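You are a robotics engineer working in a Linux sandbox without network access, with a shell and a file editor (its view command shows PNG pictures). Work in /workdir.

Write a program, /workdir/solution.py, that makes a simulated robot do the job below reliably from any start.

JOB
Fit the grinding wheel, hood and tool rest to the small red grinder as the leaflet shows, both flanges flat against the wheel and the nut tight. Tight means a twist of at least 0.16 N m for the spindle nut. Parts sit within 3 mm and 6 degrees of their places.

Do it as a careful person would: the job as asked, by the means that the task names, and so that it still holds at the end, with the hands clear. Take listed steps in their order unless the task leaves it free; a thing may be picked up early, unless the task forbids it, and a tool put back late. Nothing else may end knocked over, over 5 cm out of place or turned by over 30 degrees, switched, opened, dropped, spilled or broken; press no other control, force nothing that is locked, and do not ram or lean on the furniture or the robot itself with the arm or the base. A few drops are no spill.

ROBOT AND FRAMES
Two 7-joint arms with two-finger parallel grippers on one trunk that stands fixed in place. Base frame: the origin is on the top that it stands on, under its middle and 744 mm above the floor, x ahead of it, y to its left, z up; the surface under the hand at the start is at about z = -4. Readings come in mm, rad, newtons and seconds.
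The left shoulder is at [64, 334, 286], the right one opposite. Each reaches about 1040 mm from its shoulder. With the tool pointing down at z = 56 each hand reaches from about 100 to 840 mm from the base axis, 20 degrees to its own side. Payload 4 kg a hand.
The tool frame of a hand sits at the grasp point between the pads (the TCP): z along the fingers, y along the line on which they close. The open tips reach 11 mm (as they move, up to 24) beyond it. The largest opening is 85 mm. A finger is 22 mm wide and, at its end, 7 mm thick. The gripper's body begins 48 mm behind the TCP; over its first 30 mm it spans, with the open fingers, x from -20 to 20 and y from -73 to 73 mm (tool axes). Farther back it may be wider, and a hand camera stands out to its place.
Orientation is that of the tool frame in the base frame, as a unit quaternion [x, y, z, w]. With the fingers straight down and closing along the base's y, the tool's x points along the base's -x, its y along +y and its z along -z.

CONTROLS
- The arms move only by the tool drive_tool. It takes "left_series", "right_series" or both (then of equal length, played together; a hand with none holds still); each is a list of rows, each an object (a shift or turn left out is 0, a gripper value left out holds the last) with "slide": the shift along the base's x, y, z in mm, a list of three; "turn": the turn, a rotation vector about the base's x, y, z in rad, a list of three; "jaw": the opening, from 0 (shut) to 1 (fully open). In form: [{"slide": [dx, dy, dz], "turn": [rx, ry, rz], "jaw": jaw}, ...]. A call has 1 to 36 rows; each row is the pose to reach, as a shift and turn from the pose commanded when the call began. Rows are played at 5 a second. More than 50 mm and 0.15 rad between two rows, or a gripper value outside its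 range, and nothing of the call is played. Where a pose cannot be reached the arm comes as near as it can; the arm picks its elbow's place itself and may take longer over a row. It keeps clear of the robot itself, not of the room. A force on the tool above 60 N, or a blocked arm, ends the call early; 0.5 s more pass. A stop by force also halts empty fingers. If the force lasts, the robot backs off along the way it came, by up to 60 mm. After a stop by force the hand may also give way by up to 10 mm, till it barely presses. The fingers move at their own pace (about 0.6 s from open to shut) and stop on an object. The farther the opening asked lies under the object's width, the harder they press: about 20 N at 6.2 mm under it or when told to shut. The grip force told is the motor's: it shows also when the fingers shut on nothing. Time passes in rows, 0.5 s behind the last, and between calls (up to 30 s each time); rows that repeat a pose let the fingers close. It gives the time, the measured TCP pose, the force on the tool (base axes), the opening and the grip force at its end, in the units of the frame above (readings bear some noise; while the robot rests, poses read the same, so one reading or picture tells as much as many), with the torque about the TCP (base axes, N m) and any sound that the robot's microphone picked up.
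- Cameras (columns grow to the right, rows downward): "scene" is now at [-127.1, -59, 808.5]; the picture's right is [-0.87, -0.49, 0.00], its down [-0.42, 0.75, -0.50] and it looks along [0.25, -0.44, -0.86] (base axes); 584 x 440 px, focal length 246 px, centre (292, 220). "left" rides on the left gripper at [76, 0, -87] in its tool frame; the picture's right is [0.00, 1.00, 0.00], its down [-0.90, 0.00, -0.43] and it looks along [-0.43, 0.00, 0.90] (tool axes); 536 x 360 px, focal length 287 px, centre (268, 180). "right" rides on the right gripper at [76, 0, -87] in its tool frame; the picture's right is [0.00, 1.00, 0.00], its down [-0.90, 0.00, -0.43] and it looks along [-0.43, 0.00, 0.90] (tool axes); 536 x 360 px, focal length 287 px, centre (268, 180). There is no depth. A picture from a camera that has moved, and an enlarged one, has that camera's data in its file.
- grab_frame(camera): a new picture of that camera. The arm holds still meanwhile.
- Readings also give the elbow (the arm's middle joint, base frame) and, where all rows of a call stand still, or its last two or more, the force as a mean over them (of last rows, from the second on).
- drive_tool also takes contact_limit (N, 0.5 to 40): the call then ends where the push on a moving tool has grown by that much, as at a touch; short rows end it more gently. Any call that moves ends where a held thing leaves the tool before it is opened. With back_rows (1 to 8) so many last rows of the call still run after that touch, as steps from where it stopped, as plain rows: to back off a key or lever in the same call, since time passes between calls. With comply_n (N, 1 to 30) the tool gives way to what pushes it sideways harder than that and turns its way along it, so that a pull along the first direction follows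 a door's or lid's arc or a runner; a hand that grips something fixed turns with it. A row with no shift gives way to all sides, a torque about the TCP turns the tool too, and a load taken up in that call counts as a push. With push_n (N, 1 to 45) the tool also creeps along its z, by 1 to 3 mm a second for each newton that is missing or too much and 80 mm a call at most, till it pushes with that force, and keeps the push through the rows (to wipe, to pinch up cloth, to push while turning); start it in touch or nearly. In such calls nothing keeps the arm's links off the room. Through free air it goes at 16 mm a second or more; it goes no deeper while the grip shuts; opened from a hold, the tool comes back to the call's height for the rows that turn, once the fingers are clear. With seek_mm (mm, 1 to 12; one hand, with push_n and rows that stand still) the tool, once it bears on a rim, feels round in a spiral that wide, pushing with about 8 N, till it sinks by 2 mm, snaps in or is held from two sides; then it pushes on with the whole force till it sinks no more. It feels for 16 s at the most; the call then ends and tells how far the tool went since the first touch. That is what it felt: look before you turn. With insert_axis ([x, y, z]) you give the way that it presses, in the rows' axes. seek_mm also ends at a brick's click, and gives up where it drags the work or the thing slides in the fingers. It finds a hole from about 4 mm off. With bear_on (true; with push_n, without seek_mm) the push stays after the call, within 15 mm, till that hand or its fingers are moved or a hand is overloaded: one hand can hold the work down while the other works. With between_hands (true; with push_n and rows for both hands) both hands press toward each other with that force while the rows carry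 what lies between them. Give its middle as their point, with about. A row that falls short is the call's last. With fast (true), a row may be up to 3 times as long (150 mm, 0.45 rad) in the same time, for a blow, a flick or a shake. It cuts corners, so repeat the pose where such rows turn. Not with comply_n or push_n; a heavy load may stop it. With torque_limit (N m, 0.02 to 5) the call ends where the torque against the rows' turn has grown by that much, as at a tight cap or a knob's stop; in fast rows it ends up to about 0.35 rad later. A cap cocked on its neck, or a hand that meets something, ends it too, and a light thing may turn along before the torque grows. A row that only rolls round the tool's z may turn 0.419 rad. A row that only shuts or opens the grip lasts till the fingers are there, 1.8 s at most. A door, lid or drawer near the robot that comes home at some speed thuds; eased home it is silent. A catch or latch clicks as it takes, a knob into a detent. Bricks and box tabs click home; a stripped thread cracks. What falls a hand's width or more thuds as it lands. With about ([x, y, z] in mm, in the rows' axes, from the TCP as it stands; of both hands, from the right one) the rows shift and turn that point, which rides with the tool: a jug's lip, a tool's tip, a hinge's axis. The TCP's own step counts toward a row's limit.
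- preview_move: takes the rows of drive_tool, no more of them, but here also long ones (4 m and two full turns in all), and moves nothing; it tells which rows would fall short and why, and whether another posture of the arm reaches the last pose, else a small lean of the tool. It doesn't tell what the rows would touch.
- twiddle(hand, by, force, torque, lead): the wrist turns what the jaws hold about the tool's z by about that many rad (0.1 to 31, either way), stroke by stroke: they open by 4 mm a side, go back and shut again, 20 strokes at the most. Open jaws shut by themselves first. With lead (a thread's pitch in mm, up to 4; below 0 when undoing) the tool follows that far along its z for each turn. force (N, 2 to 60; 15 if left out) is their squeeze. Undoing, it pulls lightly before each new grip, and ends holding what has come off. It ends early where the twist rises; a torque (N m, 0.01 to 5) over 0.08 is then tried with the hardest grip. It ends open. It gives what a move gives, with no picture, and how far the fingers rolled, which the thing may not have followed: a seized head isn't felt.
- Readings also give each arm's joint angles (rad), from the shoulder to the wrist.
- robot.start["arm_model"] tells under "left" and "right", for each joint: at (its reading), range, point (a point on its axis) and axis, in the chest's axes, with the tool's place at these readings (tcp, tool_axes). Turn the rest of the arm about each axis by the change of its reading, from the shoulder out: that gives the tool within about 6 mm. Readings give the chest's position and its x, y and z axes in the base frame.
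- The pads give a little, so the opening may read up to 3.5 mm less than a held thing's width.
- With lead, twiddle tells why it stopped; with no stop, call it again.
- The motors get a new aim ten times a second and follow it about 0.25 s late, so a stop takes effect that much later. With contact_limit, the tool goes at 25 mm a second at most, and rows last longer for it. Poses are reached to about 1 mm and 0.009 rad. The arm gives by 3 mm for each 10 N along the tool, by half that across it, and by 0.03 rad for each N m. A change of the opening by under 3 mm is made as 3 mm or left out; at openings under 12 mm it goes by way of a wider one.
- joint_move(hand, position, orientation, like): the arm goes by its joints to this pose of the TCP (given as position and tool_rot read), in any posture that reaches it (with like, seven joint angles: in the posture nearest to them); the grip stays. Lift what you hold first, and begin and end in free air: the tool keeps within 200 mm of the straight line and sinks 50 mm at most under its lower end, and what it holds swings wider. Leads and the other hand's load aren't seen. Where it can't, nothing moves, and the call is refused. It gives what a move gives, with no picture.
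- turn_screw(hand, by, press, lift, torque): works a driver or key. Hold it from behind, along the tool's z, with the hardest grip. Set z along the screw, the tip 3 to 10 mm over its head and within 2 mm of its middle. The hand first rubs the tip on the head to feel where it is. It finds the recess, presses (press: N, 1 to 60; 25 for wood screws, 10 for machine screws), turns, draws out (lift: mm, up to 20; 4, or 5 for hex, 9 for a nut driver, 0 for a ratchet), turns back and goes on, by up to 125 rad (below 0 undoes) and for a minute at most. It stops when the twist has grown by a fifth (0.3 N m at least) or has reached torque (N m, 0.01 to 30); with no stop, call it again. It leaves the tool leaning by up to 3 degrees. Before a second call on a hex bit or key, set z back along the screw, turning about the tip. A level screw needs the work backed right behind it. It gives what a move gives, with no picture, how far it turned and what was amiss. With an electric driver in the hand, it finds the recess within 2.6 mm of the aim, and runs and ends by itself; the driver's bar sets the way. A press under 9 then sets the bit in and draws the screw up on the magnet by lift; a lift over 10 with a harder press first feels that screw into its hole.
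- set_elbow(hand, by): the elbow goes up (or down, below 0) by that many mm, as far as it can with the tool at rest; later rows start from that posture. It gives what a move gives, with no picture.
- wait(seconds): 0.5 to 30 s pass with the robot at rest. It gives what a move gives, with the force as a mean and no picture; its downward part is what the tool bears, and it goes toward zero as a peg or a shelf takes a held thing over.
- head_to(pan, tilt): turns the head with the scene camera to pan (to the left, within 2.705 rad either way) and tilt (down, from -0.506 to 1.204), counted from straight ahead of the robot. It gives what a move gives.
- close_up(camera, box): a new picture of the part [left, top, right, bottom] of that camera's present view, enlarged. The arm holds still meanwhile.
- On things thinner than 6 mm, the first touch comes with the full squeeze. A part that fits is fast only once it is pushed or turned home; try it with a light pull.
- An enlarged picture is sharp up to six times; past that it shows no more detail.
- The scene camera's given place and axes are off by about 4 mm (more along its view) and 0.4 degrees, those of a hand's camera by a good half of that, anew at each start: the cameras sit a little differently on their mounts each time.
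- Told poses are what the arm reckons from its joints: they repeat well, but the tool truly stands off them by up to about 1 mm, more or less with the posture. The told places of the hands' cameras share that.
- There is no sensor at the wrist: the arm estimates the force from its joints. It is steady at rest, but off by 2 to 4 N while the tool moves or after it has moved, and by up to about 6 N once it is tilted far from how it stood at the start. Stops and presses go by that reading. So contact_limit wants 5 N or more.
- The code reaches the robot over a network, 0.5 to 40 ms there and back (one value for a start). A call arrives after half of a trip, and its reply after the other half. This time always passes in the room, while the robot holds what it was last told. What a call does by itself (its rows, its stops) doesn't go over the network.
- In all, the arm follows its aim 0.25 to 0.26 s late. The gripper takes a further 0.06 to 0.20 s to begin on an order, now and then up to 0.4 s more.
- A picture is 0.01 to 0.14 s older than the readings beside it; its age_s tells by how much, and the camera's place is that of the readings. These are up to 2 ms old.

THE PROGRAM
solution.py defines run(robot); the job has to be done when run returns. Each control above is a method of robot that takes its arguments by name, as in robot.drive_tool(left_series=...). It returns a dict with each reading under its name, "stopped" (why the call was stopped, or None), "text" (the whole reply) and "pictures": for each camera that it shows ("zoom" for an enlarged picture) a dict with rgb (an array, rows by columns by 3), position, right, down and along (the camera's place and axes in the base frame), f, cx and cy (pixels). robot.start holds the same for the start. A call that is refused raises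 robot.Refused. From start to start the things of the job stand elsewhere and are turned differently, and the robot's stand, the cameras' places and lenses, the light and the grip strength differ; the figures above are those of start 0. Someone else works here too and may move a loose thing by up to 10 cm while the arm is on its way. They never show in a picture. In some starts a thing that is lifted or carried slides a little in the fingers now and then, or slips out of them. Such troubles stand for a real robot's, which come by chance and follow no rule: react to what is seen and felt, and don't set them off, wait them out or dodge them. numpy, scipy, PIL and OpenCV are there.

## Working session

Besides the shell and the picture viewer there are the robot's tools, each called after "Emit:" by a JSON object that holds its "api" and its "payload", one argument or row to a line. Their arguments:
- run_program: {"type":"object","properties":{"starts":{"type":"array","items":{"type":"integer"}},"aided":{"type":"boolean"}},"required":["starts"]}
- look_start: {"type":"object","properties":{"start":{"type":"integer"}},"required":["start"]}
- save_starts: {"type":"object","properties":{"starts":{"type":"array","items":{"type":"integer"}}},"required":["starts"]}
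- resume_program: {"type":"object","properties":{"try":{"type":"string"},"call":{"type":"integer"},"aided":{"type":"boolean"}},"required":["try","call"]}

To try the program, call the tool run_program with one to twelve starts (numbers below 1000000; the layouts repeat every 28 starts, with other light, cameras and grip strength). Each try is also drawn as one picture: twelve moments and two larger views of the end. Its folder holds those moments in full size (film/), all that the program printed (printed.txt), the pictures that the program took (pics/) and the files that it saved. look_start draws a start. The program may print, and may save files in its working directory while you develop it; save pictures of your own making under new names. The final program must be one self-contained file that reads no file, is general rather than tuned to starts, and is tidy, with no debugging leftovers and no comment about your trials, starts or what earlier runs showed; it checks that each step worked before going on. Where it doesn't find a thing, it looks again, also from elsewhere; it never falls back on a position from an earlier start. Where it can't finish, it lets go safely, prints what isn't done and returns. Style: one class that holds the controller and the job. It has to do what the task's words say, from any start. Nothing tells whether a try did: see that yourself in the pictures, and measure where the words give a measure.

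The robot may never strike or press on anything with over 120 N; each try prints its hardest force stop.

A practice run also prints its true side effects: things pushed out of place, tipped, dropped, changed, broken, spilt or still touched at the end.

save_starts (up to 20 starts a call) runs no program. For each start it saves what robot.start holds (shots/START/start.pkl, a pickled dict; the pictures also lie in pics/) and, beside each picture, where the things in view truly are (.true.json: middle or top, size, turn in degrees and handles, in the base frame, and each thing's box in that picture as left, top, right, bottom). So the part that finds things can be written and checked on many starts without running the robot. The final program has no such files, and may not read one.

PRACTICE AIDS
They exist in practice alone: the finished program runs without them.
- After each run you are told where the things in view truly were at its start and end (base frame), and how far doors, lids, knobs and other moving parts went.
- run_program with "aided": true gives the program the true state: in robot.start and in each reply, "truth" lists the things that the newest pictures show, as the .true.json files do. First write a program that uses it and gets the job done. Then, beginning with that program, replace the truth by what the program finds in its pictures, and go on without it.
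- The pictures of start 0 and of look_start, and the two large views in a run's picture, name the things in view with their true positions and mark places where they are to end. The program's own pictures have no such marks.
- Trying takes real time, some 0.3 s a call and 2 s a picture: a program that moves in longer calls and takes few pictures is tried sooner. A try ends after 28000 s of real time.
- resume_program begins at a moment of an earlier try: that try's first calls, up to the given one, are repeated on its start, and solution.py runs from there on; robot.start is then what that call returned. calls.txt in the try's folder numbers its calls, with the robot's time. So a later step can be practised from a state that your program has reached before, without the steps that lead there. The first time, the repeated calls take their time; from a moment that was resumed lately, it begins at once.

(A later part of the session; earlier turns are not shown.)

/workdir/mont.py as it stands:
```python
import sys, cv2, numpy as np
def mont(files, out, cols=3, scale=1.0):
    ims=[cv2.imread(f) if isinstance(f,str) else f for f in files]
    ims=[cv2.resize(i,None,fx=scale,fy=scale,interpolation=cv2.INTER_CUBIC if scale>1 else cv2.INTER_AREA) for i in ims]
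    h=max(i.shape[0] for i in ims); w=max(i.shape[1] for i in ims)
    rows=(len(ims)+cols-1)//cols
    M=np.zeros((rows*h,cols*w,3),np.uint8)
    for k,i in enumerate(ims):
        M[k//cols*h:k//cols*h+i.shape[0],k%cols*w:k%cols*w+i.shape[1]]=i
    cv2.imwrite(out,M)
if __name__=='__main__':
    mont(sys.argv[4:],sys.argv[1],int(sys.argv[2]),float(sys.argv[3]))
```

```bash
cd /workdir && sed -n 290,635p src/g_job.py
```

```text
        unseen = np.repeat([np.any([hidden(model, carry(inverse(pose), points), carry(inverse(pose), eye))
                                    for model, pose in self.things.values()], 0).mean() for eye in eyes[::12]], 12)
        costs = self.effort(tools[:, None], [FULL_OPENING]) + 3 * unseen + 3 * (1 - unit(eyes - target)[:, 2])
        costs += 1 + tools[:, 2, 2] + ((lowest - tools[:, 2, 3]).clip(0) / 15) ** 2
        costs += [0.1 * np.linalg.norm(tools[:, :3, 0] - self.aim[hand][:3, 0], axis=1) for hand in HANDS]
        for view in earlier:
            costs += 2 * np.exp(8 * (unit(eyes - target) @ unit(view["camera"][:3, 3] - target) - 1))
        self.travel([tools[self.choose(costs)]], FULL_OPENING)
        view = self.picture()
        self.bare.append(bare_places(view, self.bench))
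        return view

    def views_of(self, places, distance):
        """Yields views of the bench at these places, as far as a hand gets there."""
        views = []
        for place in places:
            centre = np.array([*place[:2], self.bench + 30])
            try:
                views.append(self.look_at(circle(centre, distance / 4), distance, views, self.bench + distance - 110))
            except Trouble:
                continue
            yield views[-1], centre

    def members(self, name):
        if name == "rack":
            return [(RACK, ALONE)] + [(PARTS[part].model, in_rack(part)) for part in self.racked]
        return [({"grinder": GRINDER, "leaflet": LEAFLET}.get(name) or PARTS[name].model, ALONE)]

    def spot(self, name, view, centre, radius):
        """Searches a view for a thing that stands upright, and checks the likely places in close-ups.
        Returns the poses that hold, each after its score, the best first."""
        lifts, degrees, slack = {
            "grinder": ([shift(z=SPINDLE_HEIGHT) @ shift(x=75)], range(0, 360, 5), 6),
            "leaflet": ([sized(0.94), ALONE, sized(1.06)], range(-150, -29, 4), 8),
            "rack": ([ALONE], range(0, 360, 4), 5)}[name]
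        stances = [shift(z=self.bench) @ turn(np.radians(angle) * Z) @ sized(self.size) @ lift
                   for angle in degrees for lift in lifts]
        members, spread = self.members(name), (5, 5, 3 * (name == "leaflet"), 0, 0, 0.1, 0.03 * (name != "rack"))
        view = dict(view, screens=[screen for screen in view["screens"] if screen[0] is not members[0][0]])
        guesses, found = search(view, members, stances, self.bench, slack, centre, radius), []
        for score, pose in guesses:
            if score > max(0.25, 0.7 * guesses[0][0]):
                pose = refine([view], members, pose, spread, (1.5 * slack, slack, *COARSE[1:4]))[1]
                zoom = self.enlarge(view, carry(pose, members[0][0]["edge"][:, :3]), 20)
                confirmed, pose = refine([zoom], members, pose, spread, COARSE[1:])
                confirmed -= ((size_of(pose) - 1) / 0.2) ** 4
                if confirmed > 0.4 + 0.15 * (name == "leaflet"):
                    found.append((confirmed + 0.5 * score, pose))
        return ranked(found)

    def note(self, name, pose):
        """Records where a thing is, and with it the things that go with it."""
        model = self.members(name)[0][0]
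        self.things[name] = (model, pose)
        self.note_open(carry(pose, model["edge"][:, :3]), 110 if upright(pose) and name not in STACK else 15)
        if name == "rack":
            self.things.update({part: (PARTS[part].model, pose @ in_rack(part)) for part in self.racked})
        if name == "hood" and upright(pose) and pose[2, 3] < self.bench + 80:
            socket = carry(pose, (0, SOCKET_Y, -45))
            self.things["holder"] = (HOLDER, shift(*socket[:2], self.bench) @ turn(heading(pose) * Z)
                                     @ sized(self.size) @ shift(x=50))
        if name == "grinder":
            self.size = size_of(pose)
            self.bench = pose[2, 3] - SPINDLE_HEIGHT * self.size
            self.things["bench"] = (BENCH, shift(z=self.bench))

    def find(self, name, places):
        """Looks for the grinder or the rack round each of the places in turn."""
        for view, centre in self.views_of(places, 440):
            for _, pose in self.spot(name, view, centre, 330):
                return self.note(name, pose)
        raise Lost(f"the {name} is not to be found")

    def close_look(self, name, view, rough):
        """Fits a part in a close-up; it lies near the first of the rough poses, but any way round.
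        Returns the best pose's resemblance, the close-up and the likely poses."""
        model, members = PARTS[name].model, self.members(name)
        middle, span = carry(rough[0], model["middle"]), np.linalg.norm(model["half"])
        zoom = dict(self.enlarge(view, [middle], 1.1 * span + 15), screens=())

        def fitted(guess, lean, blur):
            pose = refine([zoom], members, guess, (5, 5, 10, lean, lean, 0.2, 0), np.geomspace(blur, 0.25, 7))[1]
            return evidence(support(zoom, model, pose)), pose

        fits = []
        for tumbled in (False, True):
            stances = [shift(z=middle[2]) @ turn(angle * Z) @ attitude @ sized(self.size) @ shift(*-model["middle"])
                       for attitude in attitudes(name, tumbled) for angle in np.arange(16) * np.pi / 8]
            found = search(zoom, members, stances, middle[2], span / 12, middle, 0.4 * span + 8, keep=8)
            fits += [fitted(guess, 0.2 * tumbled, span / 12) for guess in rough[:3] + [pose for _, pose in found]]
        for rocking in (0.25, 0.12):
            fits += [fitted(turn_about(carry(pose, model["middle"]), lean) @ pose, 0.2, span / 25)
                     for _, pose in distinct(fits, 2) for lean in circle(0, rocking)[::2]]
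        poses = [pose for _, pose in distinct(fits, 6)]
        return resemblance(zoom, model, poses[0]), zoom, poses

    def second_look(self, name, zoom, poses):
        """Checks the poses from a close-up from another side. Returns the best one's resemblance, and it."""
        model = PARTS[name].model
        view = self.look_at(carry(poses[0], model["edge"][::7, :3]), 200 + np.linalg.norm(model["half"]), [zoom])
        _, other, more = self.close_look(name, view, poses)
        both, eyes = [zoom, other], np.array([zoom["camera"][:3, 3], other["camera"][:3, 3]])
        rays = np.array([carry(pose, model["middle"]) for pose in (poses[0], more[0])]) - eyes
        crossing = eyes[0] + rays[0] * np.linalg.lstsq(rays.T, eyes[1] - eyes[0], rcond=None)[0][0]
        moved = [nudged(pose, crossing - carry(pose, model["middle"])) for pose in poses + more]
        best = best_of(triangulate(both, model, pose) for pose in poses[:2] + more[:2] + moved)
        if name == "tool rest" and upright(best[2]):  # it cannot stand with a slight lean
            erect = shift(*best[2][:3, 3]) @ turn(heading(best[2]) * Z) @ sized(self.size)
            best = triangulate(both, model, erect, 1e-7)
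        return best[1:]

    def locate(self, name, places, likely=()):
        """Looks for a part round each of the places in turn, and measures it from two sides."""
        model, members = PARTS[name].model, self.members(name)
        span = np.linalg.norm(model["half"])
        distance, tried = min(12 * span + 30, 440), np.zeros((0, 3))
        stances = [shift(z=self.bench + 5) @ turn(angle * Z) @ sized(self.size) @ standing(model, attitude)
                   for attitude in attitudes(name) for angle in np.arange(0, 2 * np.pi, 2 / np.sqrt(span))]
        for view, centre in self.views_of(places, distance):
            found = search(view, members, stances, self.bench, 0.43 * np.sqrt(span), centre, 0.75 * distance, 60)
            guesses, looks = [*likely, *(pose for score, pose in found if score > 0.65 * found[0][0])], []
            while guesses and len(looks) < 6:
                middles = np.array([carry(pose, model["middle"]) for pose in guesses])
                near = np.linalg.norm(middles - middles[0], axis=1) < 0.6 * span
                if (np.linalg.norm(tried - middles[0], axis=1) < 0.6 * span).sum() < 3:
                    looks.append(self.close_look(name, view, list(itertools.compress(guesses, near))))
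                    tried = np.vstack([tried, middles[0]])
                guesses = list(itertools.compress(guesses, ~near))
            for confirmed, zoom, poses in ranked(looks)[:3]:
                with contextlib.suppress(Trouble):
                    if confirmed > 0.55:
                        confirmed, pose = self.second_look(name, zoom, poses)
                        if confirmed > 0.63:
                            return self.note(name, pose)
        raise Lost(f"the {name} is not to be found")

    def head_views(self):
        """Yields views of the bench from the head, each with the place that it looks at."""
        for swing in (0.7, 0):
            self.call("head_to", pan=0.7 * self.robot.start["head pan, tilt"][0] + swing, tilt=0.75)
            view = self.picture("scene")
            yield view, on_level(view, view["centre"], 150)

    def find_leaflets(self, views, radius):
        """Keeps the arms clear, from now on, of every place where these views show a leaflet."""
        found = [entry for view, centre in views for entry in self.spot("leaflet", view, centre, radius)]
        for _, pose in distinct(found, 3, 300, np.inf):
            self.things[f"leaflet at {pose[:2, 3].round()}"] = (LEAFLET, pose)
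            self.note_open(carry(pose, [(-130, 0, 0), (130, 0, 0)]))

    def measure_grinder(self):
        """Measures the grinder's place and the kit's size from three sides, and its height by touch."""
        views = []
        for _ in range(3):
            pose = self.things["grinder"][1]
            views.append(self.look_at(carry(pose, WORKPLACE), 250, views[::2]))
            views.append(self.enlarge(views[-1], carry(pose, [(-30, 0, 0), (SPINDLE_END, 0, 0)]), 30))
            confirmed, pose = refine(views, [(GRINDER, ALONE)], pose, (3, 3, 2, 0, 0, 0.03, 0.02), (3, *FINE))
            self.note("grinder", pose)
        if confirmed < 0.35:
            raise Trouble("the grinder does not look as it should")
        pose = nudged(pose, self.feel_spindle() * Z)
        self.note("grinder", refine(views, [(GRINDER, ALONE)], pose, (3, 3, 0, 0, 0, 0.03, 0.02), FINE)[1])

    def feel_spindle(self):
        """Touches the spindle with shut fingers, and tells how much higher it is than it seemed."""
        top = self.at_grinder(40, 0, SPINDLE_RADIUS)
        tools = [top @ turn(angle * Z) @ DOWN @ shift(z=-tip_reach(0)) for angle in np.arange(8) * np.pi / 4]
        courses = [tool @ APPROACH[1:] for tool in tools]
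        above, touching = course = courses[self.choose(self.effort(shift(z=5) @ courses, [0]))]
        self.travel(course, 0)
        self.move(nudged(touching, 7 * Z))
        self.slide(-18 * Z, step=2, contact_limit=6)
        rise = self.tool()[2, 3] - touching[2, 3]
        self.move(above)
        if abs(rise) > 6:
            raise Trouble("the spindle is not where it seemed to be")
        return rise

    def at_grinder(self, x=0.0, y=0.0, z=0.0):
        """The pose of a place on the grinder that is given at the kit's nominal size."""
        return rigid(self.things["grinder"][1] @ shift(x, y, z))

    def round_grinder(self, side):
        """Places to look at, first those on this side along the spindle."""
        return [self.at_grinder(side * x - 40, y)[:3, 3]
                for x, y in ((310, 20), (310, 20), (-310, 20), (560, 0), (0, 200), (0, -200), (-560, 0), (310, 20))]

    def prepare(self):
        """Measures the hands' cameras and folds the arms out of the way."""
        for self.hand in HANDS:
            self.calibrate()
            self.parked.clear()
            self.park()
        self.parked.update(HANDS)

    def survey(self):
        """Finds the things of the job, beginning where the head looked at the start."""
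        head = view_of(self.robot.start["pictures"]["scene"])
        gaze = on_level(head, head["centre"], self.bench)
        self.find_leaflets(self.head_views(), 520)
        for _ in range(3):
            try:
                self.find("grinder", [gaze, gaze] + [(300, y) for y in (0, -400, 400, -650, 650)])
                behind = self.at_grinder(30, 150)[:3, 3]
                if not any(model is LEAFLET and np.linalg.norm(pose[:3, 3] - behind) < 350
                           for model, pose in self.things.values()):
                    self.find_leaflets(self.views_of([behind, behind], 480), 260)
                self.measure_grinder()
                self.locate("hood", self.round_grinder(-1))
                self.locate("tool rest", [self.things["hood"][1][:3, 3], *self.round_grinder(-1)])
                return self.find("rack", self.round_grinder(1))
            except MISHAPS as trouble:
                print(trouble)
        raise Trouble("the kit is not all there")

    # ------------------------------------------------------------ planning

    def way_in(self, name):
        """A part's seat, the direction from which it comes, and how far out it meets its spindle or socket."""
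        part = PARTS[name]
        seat = self.at_grinder(*part.seat)
        if name not in STACK:
            return seat, Z, PEG_DEPTH * self.size
        return seat, seat[:3, 0], (SPINDLE_END - part.faces[0] - part.seat[0]) * self.size

    def round_spindle(self, angle):
        return self.at_grinder() @ turn(angle * X) @ inverse(self.at_grinder())

    def on_spindle(self, pose):
        x, y, z = carry(inverse(self.things["grinder"][1]), pose[:3, 3])
        return x < SPINDLE_END + 1 and np.hypot(y, z) < 8

    def stages(self, name):
        """How a part is moved off its seat where its way in begins, and where it ends."""
        _, way, gate = self.way_in(name)
        start = shift(*(gate + (14 if name in STACK else 25)) * way)
        if name != "nut":
            return np.array([start, ALONE])
        end = shift(*(THREAD_START - PARTS[name].seat[0]) * self.size * way)
        return np.array([start, end, self.round_spindle(-0.6) @ end])

    def ease(self, name, poses, ways, before=ALONE[None], after=ALONE[None]):
        """The cost of a course of the tool, by hand, by pose of the part and by grasp."""
        courses = before @ poses[:, None, None] @ np.array([way.tool for way in ways])[:, None] @ after
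        slant, widths = 1 + courses[..., 2, 2], np.array([way.width for way in ways])
        costs = np.full((len(HANDS), len(poses), len(ways)), np.inf)
        for width in set(widths):
            some = (slant.max(-1) < 0.75) & (widths == width)
            if some.any():
                costs[:, some] = self.effort(courses[some], (width, width + PLAY), [name])
        return np.where(costs < IMPOSSIBLE, costs + 3 * slant.mean(-1), np.inf)

    def resting_poses(self, name, near):
        """Poses in which a part can be left on bare places of the bench."""
        model, bare = PARTS[name].model, np.vstack(self.bare)
        if not len(bare):
            raise Trouble("the bench has no bare place")
        places = bare[:, :3] * (1, 1, 0) + self.bench * Z
        free = np.minimum(bare[:, 3], self.room(places + 10 * Z, skip=("bench", name)))
        costs = (squeeze(free - 0.7 * model["half"].max(), 80) + (self.beyond(places) / 150 + 2).clip(0) ** 2
                 + np.linalg.norm([places - near, places - self.at_grinder()[:3, 3]], axis=2).sum(0) / 600)
        poses = []
        for _ in range(5):
            place = places[costs.argmin()]
            costs = costs + 2 * (np.linalg.norm(places - place, axis=1) < 100)
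            poses += [shift(*place) @ turn(angle * Z) @ rigid(sized(self.size) @ standing(model, attitude))
                      for attitude in attitudes(name)[:{"hood": 3, "tool rest": 5}.get(name, 1)]
                      for angle in np.arange(8) * np.pi / 4]
        return np.array(poses)

    def plan(self, name):
        """The easiest way to take a part to its seat, or else to a pose from which it can get there."""
        ways, starts = grasps(name, self.size), likenesses(name, self.things[name][1])
        goals = np.array([self.way_in(name)[0] @ turn(roll * X) for roll in (ROLLS if name in STACK else [0])])
        own = np.add.outer([0.4 * (hand in self.parked) for hand in HANDS], [way.cost for way in ways])[:, None]
        take = self.ease(name, starts, ways, after=APPROACH) + own
        put = self.ease(name, goals, ways, before=self.stages(name))
        costs = take.min(1, keepdims=True) + put
        final = np.isfinite(costs).any()
        if not final:
            goals = self.resting_poses(name, starts[0, :3, 3])
            between = np.hstack([self.ease(name, some, ways, after=APPROACH[::2]) for some in np.split(goals, 10)])
            onward = put.min(1, keepdims=True)
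            for _ in range(3):
                remaining = (between + own + onward).min((0, 2))[:, None] + REGRASP
                onward = np.minimum(onward, (between + remaining).min(1, keepdims=True))
            costs = take.min(1, keepdims=True) + between + remaining
        side, goal, way = np.unravel_index(costs.argmin(), costs.shape)
        if np.isinf(costs.min()):
            raise Trouble(f"neither hand can take the {name} to its place")
        return Plan(HANDS[side], ways[way], starts[take[side, :, way].argmin()], goals[goal], final)

    # ------------------------------------------------------------ taking and leaving a part

    def sight(self, name, pose, spread, axes=np.eye(3)):
        """Looks closely at a part that should be near this pose, and returns its pose."""
        model, pose = PARTS[name].model, rigid(pose) @ sized(self.size)
        zoom = self.enlarge(self.blank_view(), carry(pose, model["edge"][:, :3]), 14)
        confirmed, pose = best_of(refine([zoom], [(model, ALONE)], pose, spread, blurs, axes)
                                  for blurs in ((3, *FINE), FINE[2:]))
        if confirmed < 0.4:
            raise Trouble(f"the {name} is not where it should be")
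        self.things[name] = (model, pose)
        return pose

    def take(self, name, plan):
        """Goes to a part, looks at it on the way down, grips it and lifts it clear."""
        self.use(plan.hand)
        pose, grasp = plan.start, plan.grasp
        self.travel(pose @ grasp.tool @ APPROACH, FULL_OPENING)
        spread = (3, 3, 0, 0, 0, 0.04, 0.004) if name in self.racked else (2, 2, 0.2, 0.005, 0.005, 0.04, 0)
        for _ in range(2):
            pose = self.sight(name, pose, spread)
            self.move(rigid(pose) @ grasp.tool @ APPROACH[1], opening=grasp.width + PLAY)
        goal = rigid(pose) @ grasp.tool
        self.move(goal, contact_limit=8)
        if np.linalg.norm(difference(self.tool(), goal)[0]) > 2.5:
            self.blocked.append(goal)
            raise Trouble(f"the fingers do not get round the {name}")
        self.jaw(0)
        width = self.reading("gripper_width")
        if abs(width - grasp.width) > min(4, 0.7 * grasp.width):
            raise Trouble(f"the fingers missed the {name}")
        held = inverse(self.tool()) @ pose
        self.held = Held(name, shift(y=inverse(grasp.tool)[1, 3] - held[1, 3]) @ held, width)
        self.forget(name)
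        if self.on_spindle(pose) and name in STACK:
            self.slide(difference(pose, self.stages(name)[0] @ self.way_in(name)[0])[0], step=4)
        elif name == "hood" and upright(pose):
            self.slide(32 * unit(pose[:3, 2]), step=8)
        elif pose[2, 3] < self.bench + 70 and self.overhung():
            self.move(goal @ APPROACH[0], step=8)
        else:
            self.slide(32 * Z, step=8)

    def forget(self, name):
        """Strikes a part off the map, and returns its last pose."""
        self.racked = [part for part in self.racked if part != name]
        return self.things.pop(name)[1]

    def set_down(self, goal):
        """Brings the held part to a pose on the bench."""
        tool = goal @ inverse(rigid(self.held.pose))
        self.travel([shift(z=30) @ tool, tool])
        self.move(shift(z=-1.5) @ tool, step=2, contact_limit=7)
```

```bash
cd /workdir && cat src/c_kit.py src/f_grasp.py; ls runs | tail -20
```

```text
# ---------------------------------------------------------------- the kit, at its nominal size
# The grinder's frame has its origin in the spindle's shoulder, x out along the spindle and z up.
# Every part's frame lies parallel to it once the part is fitted.

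SPINDLE_HEIGHT, SPINDLE_RADIUS, THREAD_START, SPINDLE_END = 100.0, 6.35, 64.5, 67.3
SOCKET_X, SOCKET_Y, SOCKET_TOP, PEG_DEPTH, PLATE_TOP, BOARD = 32.0, 82.5, -31.5, 23.0, -93.0, 9.0
WORKPLACE = [(SOCKET_X, -SOCKET_Y, -30), (SOCKET_X, SOCKET_Y, -30), (40, 0, 7)]


def grinder_model():
    pieces = cone(0, SPINDLE_RADIUS, 48, SPINDLE_RADIUS, 2) + ring(48, SPINDLE_RADIUS, 1.5)
    pieces += drum(48, SPINDLE_RADIUS, THREAD_START, SPINDLE_RADIUS)
    pieces += cone(THREAD_START, 5, SPINDLE_END, 5, 1) + ring(SPINDLE_END, 5, 1) + disc(-12, 0, 9.5, 2)
    pieces += cone(-26, 22.1, -12, 19.05, 2) + ring(-12, 19.05, 3) + ring(-26, 22.1, 3)
    pieces += cone(-39.5, 46, -26, 22.1, 5) + drum(-48, 50.2, -39.5, 46)
    pieces += cone(-190, 50.2, -48, 50.2, 6) + drum(-208, 45, -190, 50.2)
    pieces += block((-170, -39, PLATE_TOP), (-60, 39, -30)) + block((-28, -8, 22), (-12, 8, 40))
    for y in (-SOCKET_Y, SOCKET_Y):
        pieces += box((SOCKET_X - 11, y - 11, PLATE_TOP), (SOCKET_X + 11, y + 11, SOCKET_TOP), 3)
        pieces += oblong(SOCKET_X, y, SOCKET_TOP, 7.7, 7.7, 2)
    pieces += oblong(-75.75, 0, PLATE_TOP, 135.25, 94.8, 6)
    pieces += block((-211, -94.8, -SPINDLE_HEIGHT), (59.5, 94.8, PLATE_TOP))
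    pieces += paint("red", (-180, -140, -100, -55), (-30, 30), [0]) + paint("red", [-20], [0], [0])
    return model_of(pieces + paint("grey", (10, 50), (-55, 0, 55), [PLATE_TOP]))


def bored(pieces, faces, bore):
    return model_of(pieces + ring(faces[0], bore, 1.2) + ring(faces[1], bore, 1.2))


def flange_model(hub_side):
    pieces = disc(-2.5, 2.5, 24, 2) + disc(*sorted((2.5 * hub_side, 7.5 * hub_side)), 12.1, 1.5)
    return bored(pieces + paint("yellow", [0], (-12, 12), (-12, 12)), (-2.5 * hub_side, 7.5 * hub_side), 7.3)


def hood_model():
    span = (0.012, 2.176)
    pieces = ring(-16, 74, 3, span) + ring(16, 74, 3, span) + ring(-16, 56.8, 3, span)
    for angle in span:
        out = np.array([0, np.cos(angle), np.sin(angle)])
        pieces += line(74 * out - 16 * X, 74 * out + 16 * X, 2) + line(74 * out - 16 * X, 57 * out - 16 * X, 3)
    cuts = np.linspace(*span, 17)
    for start, end in zip(cuts, cuts[1:]):
        out = np.array([0, np.cos((start + end) / 2), np.sin((start + end) / 2)])
        pieces += paint("red", [0], [73 * out[1]], [73 * out[2]])
        for inner, x in ((71, 16), (57.1, -14)):
            pieces.append(("solid", np.array([
                [*out, 73.75], [*-out, -inner], [-1, 0, 0, 16], [1, 0, 0, x],
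                [0, np.sin(start), -np.cos(start), 0.04], [0, -np.sin(end), np.cos(end), 0.04]])))
    return model_of(pieces + box((-6, SOCKET_Y - 6, -54.5), (6, SOCKET_Y + 6, 13), 3))


def rest_model():
    profile = [(-16, -10), (16, -10), (16, 0), (-13.2, 0), (-13.2, 4.8), (-16, 4.8)]
    pieces = block((-24, -16, -10), (24, 16, 0)) + block((-24, -16, 0), (24, -13.2, 4.8))
    for x in (-24, 24):
        pieces += loop([(x, *corner) for corner in profile], 2)
    for corner in profile:
        pieces += line((-24, *corner), (24, *corner), 2)
    return model_of(pieces + box((-6, -5.5, -53), (6, 6.5, -9), 2) + paint("grey", (-17, 0, 17), (-9, 9), [-5]))


def leaflet_model():
    def face(x, rise):
        return x, 147 * rise - 96, 263 * rise + 2

    pieces = loop([face(-210, 0), face(210, 0), face(210, 1), face(-210, 1)], 10)
    for rise in (0.31, 0.605, 0.895):
        pieces += line(face(-200, rise), face(200, rise), 20)
    for x, rise in ((-100, 0.025), (0, 0.31), (100, 0.31)):
        pieces += line(face(x, rise), face(x, 0.895), 20)
    for _, y, z in (face(0, rise) for rise in np.linspace(0.1, 0.8, 5)):
        pieces += paint("printed", np.linspace(-170, 170, 5), [y], [z]) + paint("pale", (-203, 203), [y], [z])
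    (_, planes), corners = block((-210, -96, 0), (210, 96, 265))
    return model_of(pieces + [("solid", np.vstack([planes, [0, -0.873, 0.488, 84.7]])), corners])


GRINDER = grinder_model()
COLLAR = bored(disc(-6.75, 6.75, 11.5, 1.2) + paint("grey", [0], (-6, 6), (-6, 6)), (-6.75, 6.75), 7.3)
BUSH = bored(disc(-7, 7, 9.8, 1.2) + ring(-7.8, 9, 1.2) + ring(7.8, 9, 1.2) + drum(-7.8, 9, 7.8, 9)
             + paint("green", [0], (-5, 5), (-5, 5)), (-7.8, 7.8), 7.3)
NUT = bored(cone(-5.5, 16.8, 5.5, 16.8, 1.5) + ring(-5.5, 16.7, 4) + ring(5.5, 16.7, 4)
            + drum(-6.5, 15.8, 6.5, 15.8) + ring(-6.5, 15.8, 1.5) + ring(6.5, 15.8, 1.5)
            + paint("grey", [0], (-8, 8), (-8, 8)), (-6.5, 6.5), 6.25)
WHEEL = bored(cone(-8, 62.3, 8, 62.3, 1.2) + ring(-8, 62.3, 4) + ring(8, 62.3, 4)
              + paint("pale", [0], (-37, 37), (-37, 37)), (-8, 8), 10.5)
HOLDER = model_of(box((-75, -40, 0), (75, 40, BOARD), 4) + box((-61, -11, BOARD), (-39, 11, 34), 3)
                  + box((39, -11, BOARD), (61, 11, 34), 3))
LEAFLET = leaflet_model()

# A part: its model, where it sits on the grinder, how wide it is between the fingers, and for those
# that go on the spindle their radius, their faces and their pocket (middle, half length, half width, top).
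Part = collections.namedtuple("Part", "model seat width radius faces pocket", defaults=[None] * 3)
PARTS = {
    "collar": Part(COLLAR, (6.75, 0, 0), 23, 11.5, (-6.75, 6.75), (-124.3, 11.3, 14, 13.8)),
    "inner flange": Part(flange_model(-1), (21, 0, 0), 48, 24, (-7.5, 2.5), (-79.9, 7, 24, 19)),
    "bush": Part(BUSH, (31.3, 0, 0), 19.6, 9.8, (-7.8, 7.8), (-35, 12.1, 12.6, 13.1)),
    "wheel": Part(WHEEL, (31.5, 0, 0), 16, 62.5, (-8, 8), (115.5, 12.5, 53, 32)),
    "outer flange": Part(flange_model(1), (42.5, 0, 0), 48, 24, (-2.5, 7.5), (15.2, 7, 24, 19)),
    "nut": Part(NUT, (57, 0, 0), 34, 17, (-6.5, 6.5), (60.5, 11.1, 18.1, 15.7)),
    "hood": Part(hood_model(), (SOCKET_X, 0, 0), 32),
    "tool rest": Part(rest_model(), (SOCKET_X, -SOCKET_Y - 0.5, -1.5), 48),
}
STACK = [name for name, part in PARTS.items() if part.pocket]


def rack_model():
    pieces = box((-150, -55, 0), (150, 55, BOARD), 8)
    pieces += paint("yellow", np.linspace(-135, 135, 6), (-42, 42), [BOARD])
    for x, half_x, half_y, top in (PARTS[name].pocket for name in STACK):
        pieces += oblong(x, 0, top, half_x, half_y, 6) + block((x - half_x, -half_y, 0), (x + half_x, half_y, top))
    return model_of(pieces)


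def in_rack(name):
    return shift(PARTS[name].pocket[0], 0, BOARD + PARTS[name].radius)


RACK = rack_model()


# ---------------------------------------------------------------- ways to hold the parts
# A pinch is the pose of the finger tips, with z back along the fingers, the width between them and a cost.

Grasp = collections.namedtuple("Grasp", "tool width cost")
Plan = collections.namedtuple("Plan", "hand grasp start goal final")
ROLLS = (0, *np.outer((0.15, 0.3, 0.5, 0.75, 1.05, 1.4, 1.75, 2.1, 2.45, 2.8), (-1, 1)).ravel(), np.pi)
APPROACH = np.array([shift(z=-back) for back in (130, 45, 0)])
ACROSS = turn(np.pi / 2 * Z)
PLAY = 10


def by_corner(x, lean):
    """Finger tips that slant to a round part's axis, with their leading corner at x."""
    return shift(x, 0, 8 * (lean - 0.8)) @ turn(lean * Y) @ shift(x=11)


def ring_pinches(name, size):
    part = PARTS[name]
    free = min((BOARD + part.radius - part.pocket[3]) * size - 2.4, 8)
    square = [(shift(x=out) @ turn(lean * Y) @ shift(z=-over), part.width, (out / 11) ** 2 + (8 - over) / 6)
              for out in (0, 3, 6, 9, 11) for lean in (0, -0.2, 0.2, -0.4, 0.4) for over in {8, free, 0.7 * free}]
    pinches = square + [(ABOUT_FACE @ tips, width, cost + 2) for tips, width, cost in square if "flange" in name]
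    rim = min(np.abs(part.faces)) * size
    for flip, face in zip((ABOUT_FACE, ALONE), part.faces):
        bites = [(-rim - 2.5, part.width, 1.5), (1.1 - rim, part.width, 1.2 + 2 / rim)]
        bites.append((rim + 1.1, 24.2, 2.3) if abs(face) * size > rim + 4 else (max(rim - 6, -rim), part.width, 2.3))
        if "flange" in name or flip is ALONE:
            pinches += [(flip @ by_corner(x, lean), width, cost)
                        for x, width, cost in bites for lean in (0.55, 0.8, 1.05, 1.28)]
    return pinches


def wheel_pinches(size):
    """By its faces; or, for a wheel that lies, between its rim and its bore."""
    return ([(flip @ shift(z=out * size) @ ACROSS, 16, (out - 30) / 10)
             for out in (30, 44) for flip in (ALONE, ABOUT_FACE)]
            + [(shift(y=side * size) @ by_corner(8 * size - 5, 0.8), 53, 2) for side in (-36, 36)])


def site_pinches(sites, size):
    """From all round each site, which is a pose with y along the closing line, a width and a cost."""
    return [(rigid(sized(size) @ site) @ turn(angle * Y) @ shift(aside, 0, -depth) @ flip, width,
             cost + abs(aside) / 30 + (17 - depth) ** 2 / 200)
            for site, width, cost in sites for angle in np.arange(24) * np.pi / 12
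            for aside in (0, -6, 6) for depth in (5, 11, 17) for flip in (ALONE, ABOUT_FACE)]


HOOD_SITES = ([(shift(0, SOCKET_Y, 8) @ ACROSS, 12, 0), (shift(0, SOCKET_Y, -25), 12, 1.5)]
              + [(turn(angle * X) @ shift(y=71) @ ACROSS, 32, 1 + angle) for angle in (0.5, 0.9, 1.3)]
              + [(turn(angle * X) @ shift(x, y), width, 2 + angle) for angle in (0.4, 1.1, 1.8)
                 for x, y, width in ((14, 72.1, 3.8), (-15, 63.8, 20.5))])
REST_SITES = ([(shift(z=-4) @ ACROSS, 48, 0), (shift(0, -10, -3) @ ACROSS @ turn(np.pi / 24 * Y), 48, 0.5)]
              + [(shift(x, 0, -4), 32, 0.4 + abs(x) / 20) for x in (0, -19, 19)]
              + [(shift(0, 0.5, -40) @ side, 12, 1) for side in (ALONE, ACROSS)]
              + [(shift(x, y, -5) @ turn(np.pi / 2 * X), 10, 1.5) for x, y in ((0, 10), (-17, 3), (17, 3))])


@functools.lru_cache(None)
def grasps(name, size):
    """Ways to hold a part, with the tool's pose given in the part's frame."""
    if name in STACK:
        pinches = wheel_pinches(size) if name == "wheel" else ring_pinches(name, size)
    else:
        pinches = site_pinches(HOOD_SITES if name == "hood" else REST_SITES, size)
    if name == "hood":  # its shell would hide the peg from a camera on that side
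        pinches = [(tips, width, cost + (tips[1, 0] < 0)) for tips, width, cost in pinches]
    found = [Grasp(tips @ DOWN @ shift(z=-tip_reach(width * size)), width * size, cost)
             for tips, width, cost in pinches]
    points = size * PARTS[name].model["edge"][:, :3]

    def clear(grasp):
        x, _, z = carry(inverse(grasp.tool), points).T
        return (z > -42 - (np.abs(x) - 45).clip(0)).all() and all(
            gaps(fingers(grasp.width + play), grasp.tool, points).min() > 1.4 for play in (4, PLAY))

    return found if name in STACK else list(filter(clear, found))


def likenesses(name, pose):
    """The poses in which a part looks the same as in this one, the upright ones first."""
    if name not in STACK:
        return np.array([rigid(pose)])
    level = rigid(pose) @ turn(np.arctan2(-pose[2, 1], pose[2, 2]) * X)
    flips = [ALONE] if "flange" in name else [ALONE, ABOUT_FACE]
    return np.array([level @ flip @ turn(roll * X) for roll in ROLLS for flip in flips])


def attitudes(name, tumbled=False):
    """But for its heading: the usual ways a part rests, the steady ones first; or else all ways it may lean."""
    if name in STACK:
        leans = (0, 0.2, 0.45, 0.8, 1.2, 1.57) if tumbled else (0, 0.9, 1.57)
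        return [turn(lean * Y) for lean in (*leans, *np.negative(leans[1:] if "flange" in name else ()))]
    if tumbled:
        return [turn(lean * Y) @ turn(roll * X) for lean in np.linspace(-np.pi / 2, np.pi / 2, 7)
                for roll in np.linspace(0, 2 * np.pi, int(11.5 * np.cos(lean)) + 1, endpoint=False)]
    if name == "hood":
        return [turn(spin) for spin in (0.768 * X, 1.57 * Y, -1.57 * Y, 0 * X, -2.4 * X)]
    return [turn(spin) for spin in (0 * X, 1.35 * X, -1.35 * X, 1.17 * Y, -1.17 * Y, -3 * X)]


def standing(model, attitude):
    """The pose in which a model in this attitude stands on z = 0, with its middle over the origin."""
    middle, low = carry(attitude, model["middle"]), carry(attitude, model["edge"][:, :3]).min(0)
    return shift(-middle[0], -middle[1], -low[2]) @ attitude


047_start117
047_start121
047_start57
047_start69
047_start77
047_start80
047_start83
047_start89
048_start77
049_start77
050_start77
050_start91
051_start76
051_start88
051_start92
052_start74
052_start76
052_start82
052_start88
052_start92
```

```bash
cd /workdir && cat rc.py tr.py lg.sh sm.sh; ls runs/052_start92 | head -30; grep -n "push\|OFF\|held" runs/052_start92/log.txt | cut -c1-200 | head -30
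```

```text
import sys,pickle,numpy as np
np.set_printoptions(suppress=True,precision=1)
r,s,a,b=map(int,sys.argv[1:5]); st,rec=pickle.load(open(f'runs/{r:03d}_start{s}/rec.pkl','rb')); h='right'
for i,(c,k,R) in enumerate(rec,1):
    for hh in('left','right'):
        if hh+'_series' in k or k.get('hand')==hh: h=hh
    if a<=i<=b and h+'_position' in R and c not in('close_up','grab_frame'):
        rows=k.get(h+'_series',[]); ex=[l for l in R['text'].split('\n') if not l.startswith(('left','right','chest','head','time'))]
        print(i,c[:5],len(rows),rows[-1].get('jaw','') if rows else '','t%.1f'%R['time_s'],np.array(R[h+'_position']),'F',np.array(R[h+'_contact_force']),'w',R[h+'_gripper_width'],'g',R[h+'_finger_force'],ex or '')
import pickle,sys
r,s,a,b=map(int,sys.argv[1:5]); st,rec=pickle.load(open(f'runs/{r:03d}_start{s}/rec.pkl','rb')); last=None
for i in range(a,b+1):
    v=[([int(x) for x in t['centre']],int(t['yaw']),t['tilt']) for t in rec[i-1][2].get('truth',[]) if sys.argv[5] in t['name']]
    if v!=last: print(i,*v)
    last=v
#!/bin/bash
# lg.sh RUN START FROMCALL TOCALL [exclude-regex]
awk -v a=$3 -v b=$4 '$1~/^[0-9]+$/ && $1+0>=a && $1+0<=b' runs/$(printf %03d $1)_start$2/log.txt | grep -Ev "${5:-  fit|  text|search}" | sed 's/  */ /g; s/k1.000//' | cut -c1-${W:-170}
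#!/bin/bash
# sm.sh RUN : one-line summaries
for d in runs/$(printf %03d $1)_*; do echo -n "${d:9}: "; awk '/ OFF /{n=$4; if($5!~/^[0-9]/){v=$6;a=$7}else{v=$5;a=$6}; o[n]=v "/" int(a*57.3+.5)} / feel /{f=$4} /REGRASP/{r++} /!!/{t++} / cpu /{c=$4} END{printf "feel %s",f; for(k in o) printf " %s %s",substr(k,1,3),o[k]; print " regr",r+0,"tr",t+0,"cpu",c}' $d/log.txt; grep TWISTS $d/log.txt; done
calls.txt
cases.pkl
film
film.png
log.txt
o001_spot_leaflet.jpg
o002_spot_leaflet.jpg
o003_spot_leaflet.jpg
o004_spot_leaflet.jpg
o005_spot_leaflet.jpg
o006_spot_leaflet.jpg
o007_spot_leaflet.jpg
o008_spot_leaflet.jpg
o009_spot_leaflet.jpg
o010_spot_leaflet.jpg
o011_spot_leaflet.jpg
o012_spot_leaflet.jpg
o013_spot_leaflet.jpg
o014_spot_leaflet.jpg
o015_spot_grinder.jpg
o016_spot_grinder.jpg
o017_measure_grinder_.jpg
o018_measure_grinder_.jpg
o019_measure_grinder_.jpg
o020_measure_grinder_.jpg
o021_close_hood.jpg
o022_close_hood.jpg
o023_close_hood.jpg
o024_second_look_hood.jpg
o025_close_toolrest.jpg
95: 107   157   fit 39 measure_held_collar share 0.82 130 [212.3 -49.   88. ] y-95.6 t0.3 k0.972 f748 score 1.82
96: 107   157 held collar [-0.  -0.5 20.1] ERR [ 0.3  1.  -1. ] true [212.0, -50.0, 89.0] yaw -5.0 tilt 90 G [219.3  35.5  88.1] y-95.1 t0.0 k0.964
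97: 110   167 push True [-0.9  0.3 -0.4] F [ 7.8  1.3 -3.6] ERR [ 1.   1.8 -1.4] true [218.0, 28.0, 89.0] yaw -5.0 tilt 90
100: 115   172 OFF collar 0.1 0.020 [0.1 0.1 0. ]
109: 132   191   fit 43 measure_held_inner flange share 0.86 146 [212.2 -50.7  88. ] y-95.4 t0.2 k0.973 f625 score 1.88
110: 132   191 held inner flange [-0.6 -0.2 13.6] ERR [ 0.4  1.8 -1. ] true [212.0, -50.0, 89.0] yaw 175.0 tilt 90 G [219.2  35.8  88.1] y-95.1 t0.0 k0.964
111: 135   200 push True [-0.4 -0.2 -0.2] F [ 8.3 -1.5 -2.4] ERR [ 0.5  1.4 -1.1] true [217.0, 17.0, 89.0] yaw 175.0 tilt 90
114: 140   204 OFF inner flange 0.6 0.004 [ 0.6 -0.   0.2]
123: 157   223   fit 47 measure_held_bush share 0.83 164 [212.2 -50.9  88.4] y-95.7 t0.2 k0.973 f776 score 1.79
124: 157   223 held bush [-6.8 -0.6 20.4] ERR [ 0.2  1.1 -0.6] true [212.0, -52.0, 89.0] yaw -6.0 tilt 90 G [219.3  35.8  88.1] y-95.0 t0.0 k0.964
125: 160   231 push True [-0.2 -0.2  0.1] F [10.4  0.7 -5.4] ERR [ 0.5  0.8 -0.9] true [216.0, 5.0, 89.0] yaw -5.0 tilt 90
128: 165   235 OFF bush 0.7 0.004 [0.7 0.1 0.1]
140: 188   271   fit 51 measure_held_wheel share 0.49 92 [211.2 -49.9  88.4] y-95.6 t0.1 k0.964 f340 score 1.52
141: 188   271 held wheel [ 0.2 -0.7 53. ] ERR [ 0.2  1.1 -0.6] true [211.0, -51.0, 89.0] yaw -5.0 tilt 90 G [219.7  35.7  88.1] y-95.1 t0.0 k0.964
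142: 192   278 push True [-0.1 -0.1 -0. ] F [ 3.3 -1.2 -3.5] ERR [-0.2  1.2 -1. ] true [217.0, 4.0, 89.0] yaw -4.0 tilt 89
145: 197   282 OFF wheel 1.1 0.006 [0.8 0.8 0. ]
154: 214   305   fit 55 measure_held_outer flange share 0.70 229 [212.2 -45.2  88. ] y-95.1 t8.7 k0.969 f593 score 1.69
155: 214   305 held outer flange [-10.6  -0.2  18.2] ERR [ 1.   1.4 -1. ] true [211.0, -49.0, 89.0] yaw -5.0 tilt 90 G [220.3  35.   88.1] y-95.4 t0.0 k0.964
158: 220   331 push True [-1.7  2.3 -1.8] F [19.6 -1.2  2.3] ERR [ 2.4 16.1 -1.5] true [214.0, -23.0, 88.0] yaw -6.0 tilt 95
195: 263   385   fit 67 measure_held_outer flange share 0.65 228 [212.8 -46.6  87.4] y-95.7 t8.3 k0.964 f584 score 1.64
196: 263   385 held outer flange [-11.4   0.1  15.2] ERR [0.5 0.  0.4] true [212.0, -49.0, 87.0] yaw -6.0 tilt 90 G [220.2  35.1  88.1] y-95.6 t0.0 k0.964
199: 269   411 push True [-2.8 -0.2 -2. ] F [18.2  3.2  1.9] ERR [ 1.2 16.9 -2.6] true [214.0, -23.0, 88.0] yaw -4.0 tilt 96
236: 312   463   fit 79 measure_held_outer flange share 0.65 231 [211.9 -46.1  87.6] y-95.6 t8.7 k0.964 f583 score 1.67
237: 312   463 held outer flange [-11.6  -0.1  15.3] ERR [ 0.7 -0.5  0.6] true [211.0, -48.0, 87.0] yaw -5.0 tilt 90 G [220.2  35.2  88.1] y-95.7 t0.0 k0.964
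240: 318   489 push True [-2.8 -1.3 -1.9] F [24.1  3.5  8.3] ERR [ 2.6 17.  -2.7] true [213.0, -23.0, 88.0] yaw -4.0 tilt 96
277: 361   550   fit 91 measure_held_outer flange share 0.66 229 [212.1 -45.7  87.8] y-95.9 t8.6 k0.964 f583 score 1.66
278: 361   550 held outer flange [-10.3  -0.4  15.8] ERR [ 0.9 -0.1  0.8] true [211.0, -48.0, 87.0] yaw -6.0 tilt 90 G [220.3  35.2  88.1] y-95.8 t0.0 k0.964
281: 367   576 push True [-1.5  1.6 -2.7] F [19.3 -3.7  4. ] ERR [ 1.4 15.8 -2.9] true [215.0, -23.0, 88.0] yaw -4.0 tilt 94
318: 410   638   fit 103 measure_held_outer flange share 0.44 231 [212.2 -45.6  87.5] y-96.2 t8.5 k0.964 f586 score 1.53
319: 410   638 held outer flange [-11.6  -0.2  15.7] ERR [0.9 0.  0.5] true [211.0, -48.0, 87.0] yaw -6.0 tilt 90 G [220.2  35.3  88.1] y-95.9 t0.0 k0.964
```

```bash
cd /workdir && python rc.py 052 92 183 198; python tr.py 052 92 160 200 'reducing bush'; python tr.py 052 92 183 200 'grinding wheel'
```

```text
183 drive 3  t260.8 [ 214.2 -394.6  176.7] F [-1.  -0.3 -3.7] w 15.5 g 22.6 
184 set_e 0  t261.6 [ 213.3 -394.8  176.6] F [-0.4 -0.8 -3.6] w 15.5 g 23.1 
185 drive 35  t269.3 [211.5 -51.4 176.5] F [-1.9  0.  -3.4] w 15.5 g 23.2 
186 drive 3  t270.6 [211.1 -50.8 141.4] F [-0.9 -0.6 -2.8] w 15.5 g 22.8 
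189 drive 1  t271.9 [212.4 -41.6 141.2] F [-0.5  0.3 -3.3] w 15.5 g 22.4 
190 drive 10  t274.4 [215.6 -14.  141.1] F [-1.4 -1.4 -3.5] w 15.5 g 22.7 
191 drive 5  t275.9 [216.   -5.7 140.6] F [ 0.  -1.3 -3.7] w 15.5 g 23.1 
192 drive 6  t277.7 [216.9   4.6 141. ] F [-1.5 -3.2 -3.5] w 15.5 g 22.8 
193 drive 1  t278.4 [216.9   4.6 141.1] F [-0.7 -1.2 -3.1] w 15.5 g 22.2 
194 drive 1 0.3 t279.4 [216.9   4.8 141.3] F [ 0.  -0.3  0. ] w 25.2 g 0.0 
195 drive 5  t280.9 [217.    4.6 186.4] F [-0.6  1.1 -0.8] w 25.2 g 0.0 
196 drive 1 1.0 t282.2 [217.    4.6 186.1] F [-0.9  0.8 -1.1] w 85.3 g 0.1 
198 drive 1  t284.0 [217.1   4.6 186.1] F [-1.   1.  -0.9] w 85.3 g 0.1 
160 ([216, 5, 89], -5, 90)
162 ([216, 4, 88], -5, 90)
191 ([216, 5, 88], -5, 90)
192 ([215, -16, 88], -5, 92)
193 ([214, -17, 88], -6, 92)
183 ([200, -390, 127], -19, 90)
184 ([199, -390, 127], -19, 90)
185 ([212, -51, 124], -5, 90)
186 ([211, -51, 89], -5, 90)
189 ([213, -42, 89], -4, 90)
190 ([216, -14, 89], -4, 90)
191 ([216, -6, 88], -4, 90)
192 ([217, 4, 89], -4, 89)
194 ([216, 4, 84], -5, 90)
196 ([217, 4, 84], -5, 90)
198 ([216, 4, 84], -5, 90)
```

```bash
cd /workdir && cat ov.py; cat tmp/nut.py; sed -n 195,200p runs/052_start92/calls.txt | cut -c1-150; python ov.py 052:92:51,52,p187,p197,p213,p214
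```

```text
import pickle,sys,glob,cv2,numpy as np
from mont import mont
# ov.py RUN:START:n,n,n ...
ims=[]
for a in sys.argv[1:]:
    r,s,ns=a.split(':'); d=f'runs/{int(r):03d}_start{s}'
    for n in ns.split(','):
        if n[0]=='p':
            rec=pickle.load(open(d+'/rec.pkl','rb'))[1]; k=sum(1 for c in rec[:int(n[1:])] if c[2].get('pictures'))
        f=glob.glob(sorted(glob.glob(d+'/pics/*.png'),key=lambda p:int(p.split('/')[-1].split('_')[0]))[k-1-sum(1 for c in rec if c[2].get('pictures'))] if n[0]=='p' else f'{d}/film/{int(n[1:]):02d}_*' if n[0]=='f' else f'{d}/o{int(n):03d}_*')[0]; im=cv2.imread(f)
        parts=[cv2.resize(im,(536,360))] if n[0] in 'pf' else np.split(im,im.shape[1]//536,1)
        for p in parts:
            p=p.copy(); cv2.putText(p,f'{s}:{n}',(3,14),0,.5,(0,255,255)); ims.append(p)
mont(ims,'tmp/m.png',min(3,len(ims)) if len(ims)!=4 else 2,1)
class _Stop(Exception): pass
_rn = Fitter.reach_nut
def _rn2(self):
    self._stroke = _rn(self); return self._stroke
Fitter.reach_nut = _rn2
_t = Fitter.tighten
def _t2(self):
    _t(self)
    S = self._stroke; op = PARTS["nut"].width * self.size + PLAY
    def box(): 
        self.inspect("nut"); return [t['foot_top_z'] for t in _F['truth'] if t['name'] == 'spindle nut']
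    self.move(S[0], step=10); P('X start', box())
    mid = S[len(S) // 2]; A = mid[:3, :3]; way = self.way_in("nut")[1]
    def st(): return '%s/%s' % (np.round(self.lag()[0] @ A, 1), np.round((self.reading("contact_force") - f0) @ A).astype(int))
    for lim in (.13, .16, .18, .2, .22, .25):
        out = []
        for j in (op, op, op, op, 0, 0, 0, 0, 0):
            self.jaw(j); self.play(S[1:6], torque_limit=lim); a = np.linalg.norm(difference(S[0], self.tool())[1])
            out.append(('o' if j else 's') + ('%.2f' % a if self.state['stopped'] else '-')); g = self.reading('finger_force')
            self.jaw(op); self.move(S[0])
        P('X lim', lim, ' '.join(out), g)
    P('X', box())
    self.move(mid); f0 = self.reading("contact_force"); self.jaw(0); out = []
    for k in (3, 6, 9, 12):
        self.move(mid @ shift(z=k)); out.append(st())
    P('X both', *out); self.jaw(op); self.move(mid)
    raise _Stop
Fitter.tighten = _t2
_w = Fitter.work
def _w2(self):
    try: _w(self)
    except _Stop: pass
    self.robot.head_to(pan=2.6, tilt=-0.4); self.robot.grab_frame(camera='scene')
Fitter.work = _w2
195 280.9 s drive_tool
196 282.2 s drive_tool
197 282.3 s close_up
198 284.0 s drive_tool
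199 284.8 s set_elbow
200 288.4 s drive_tool
```

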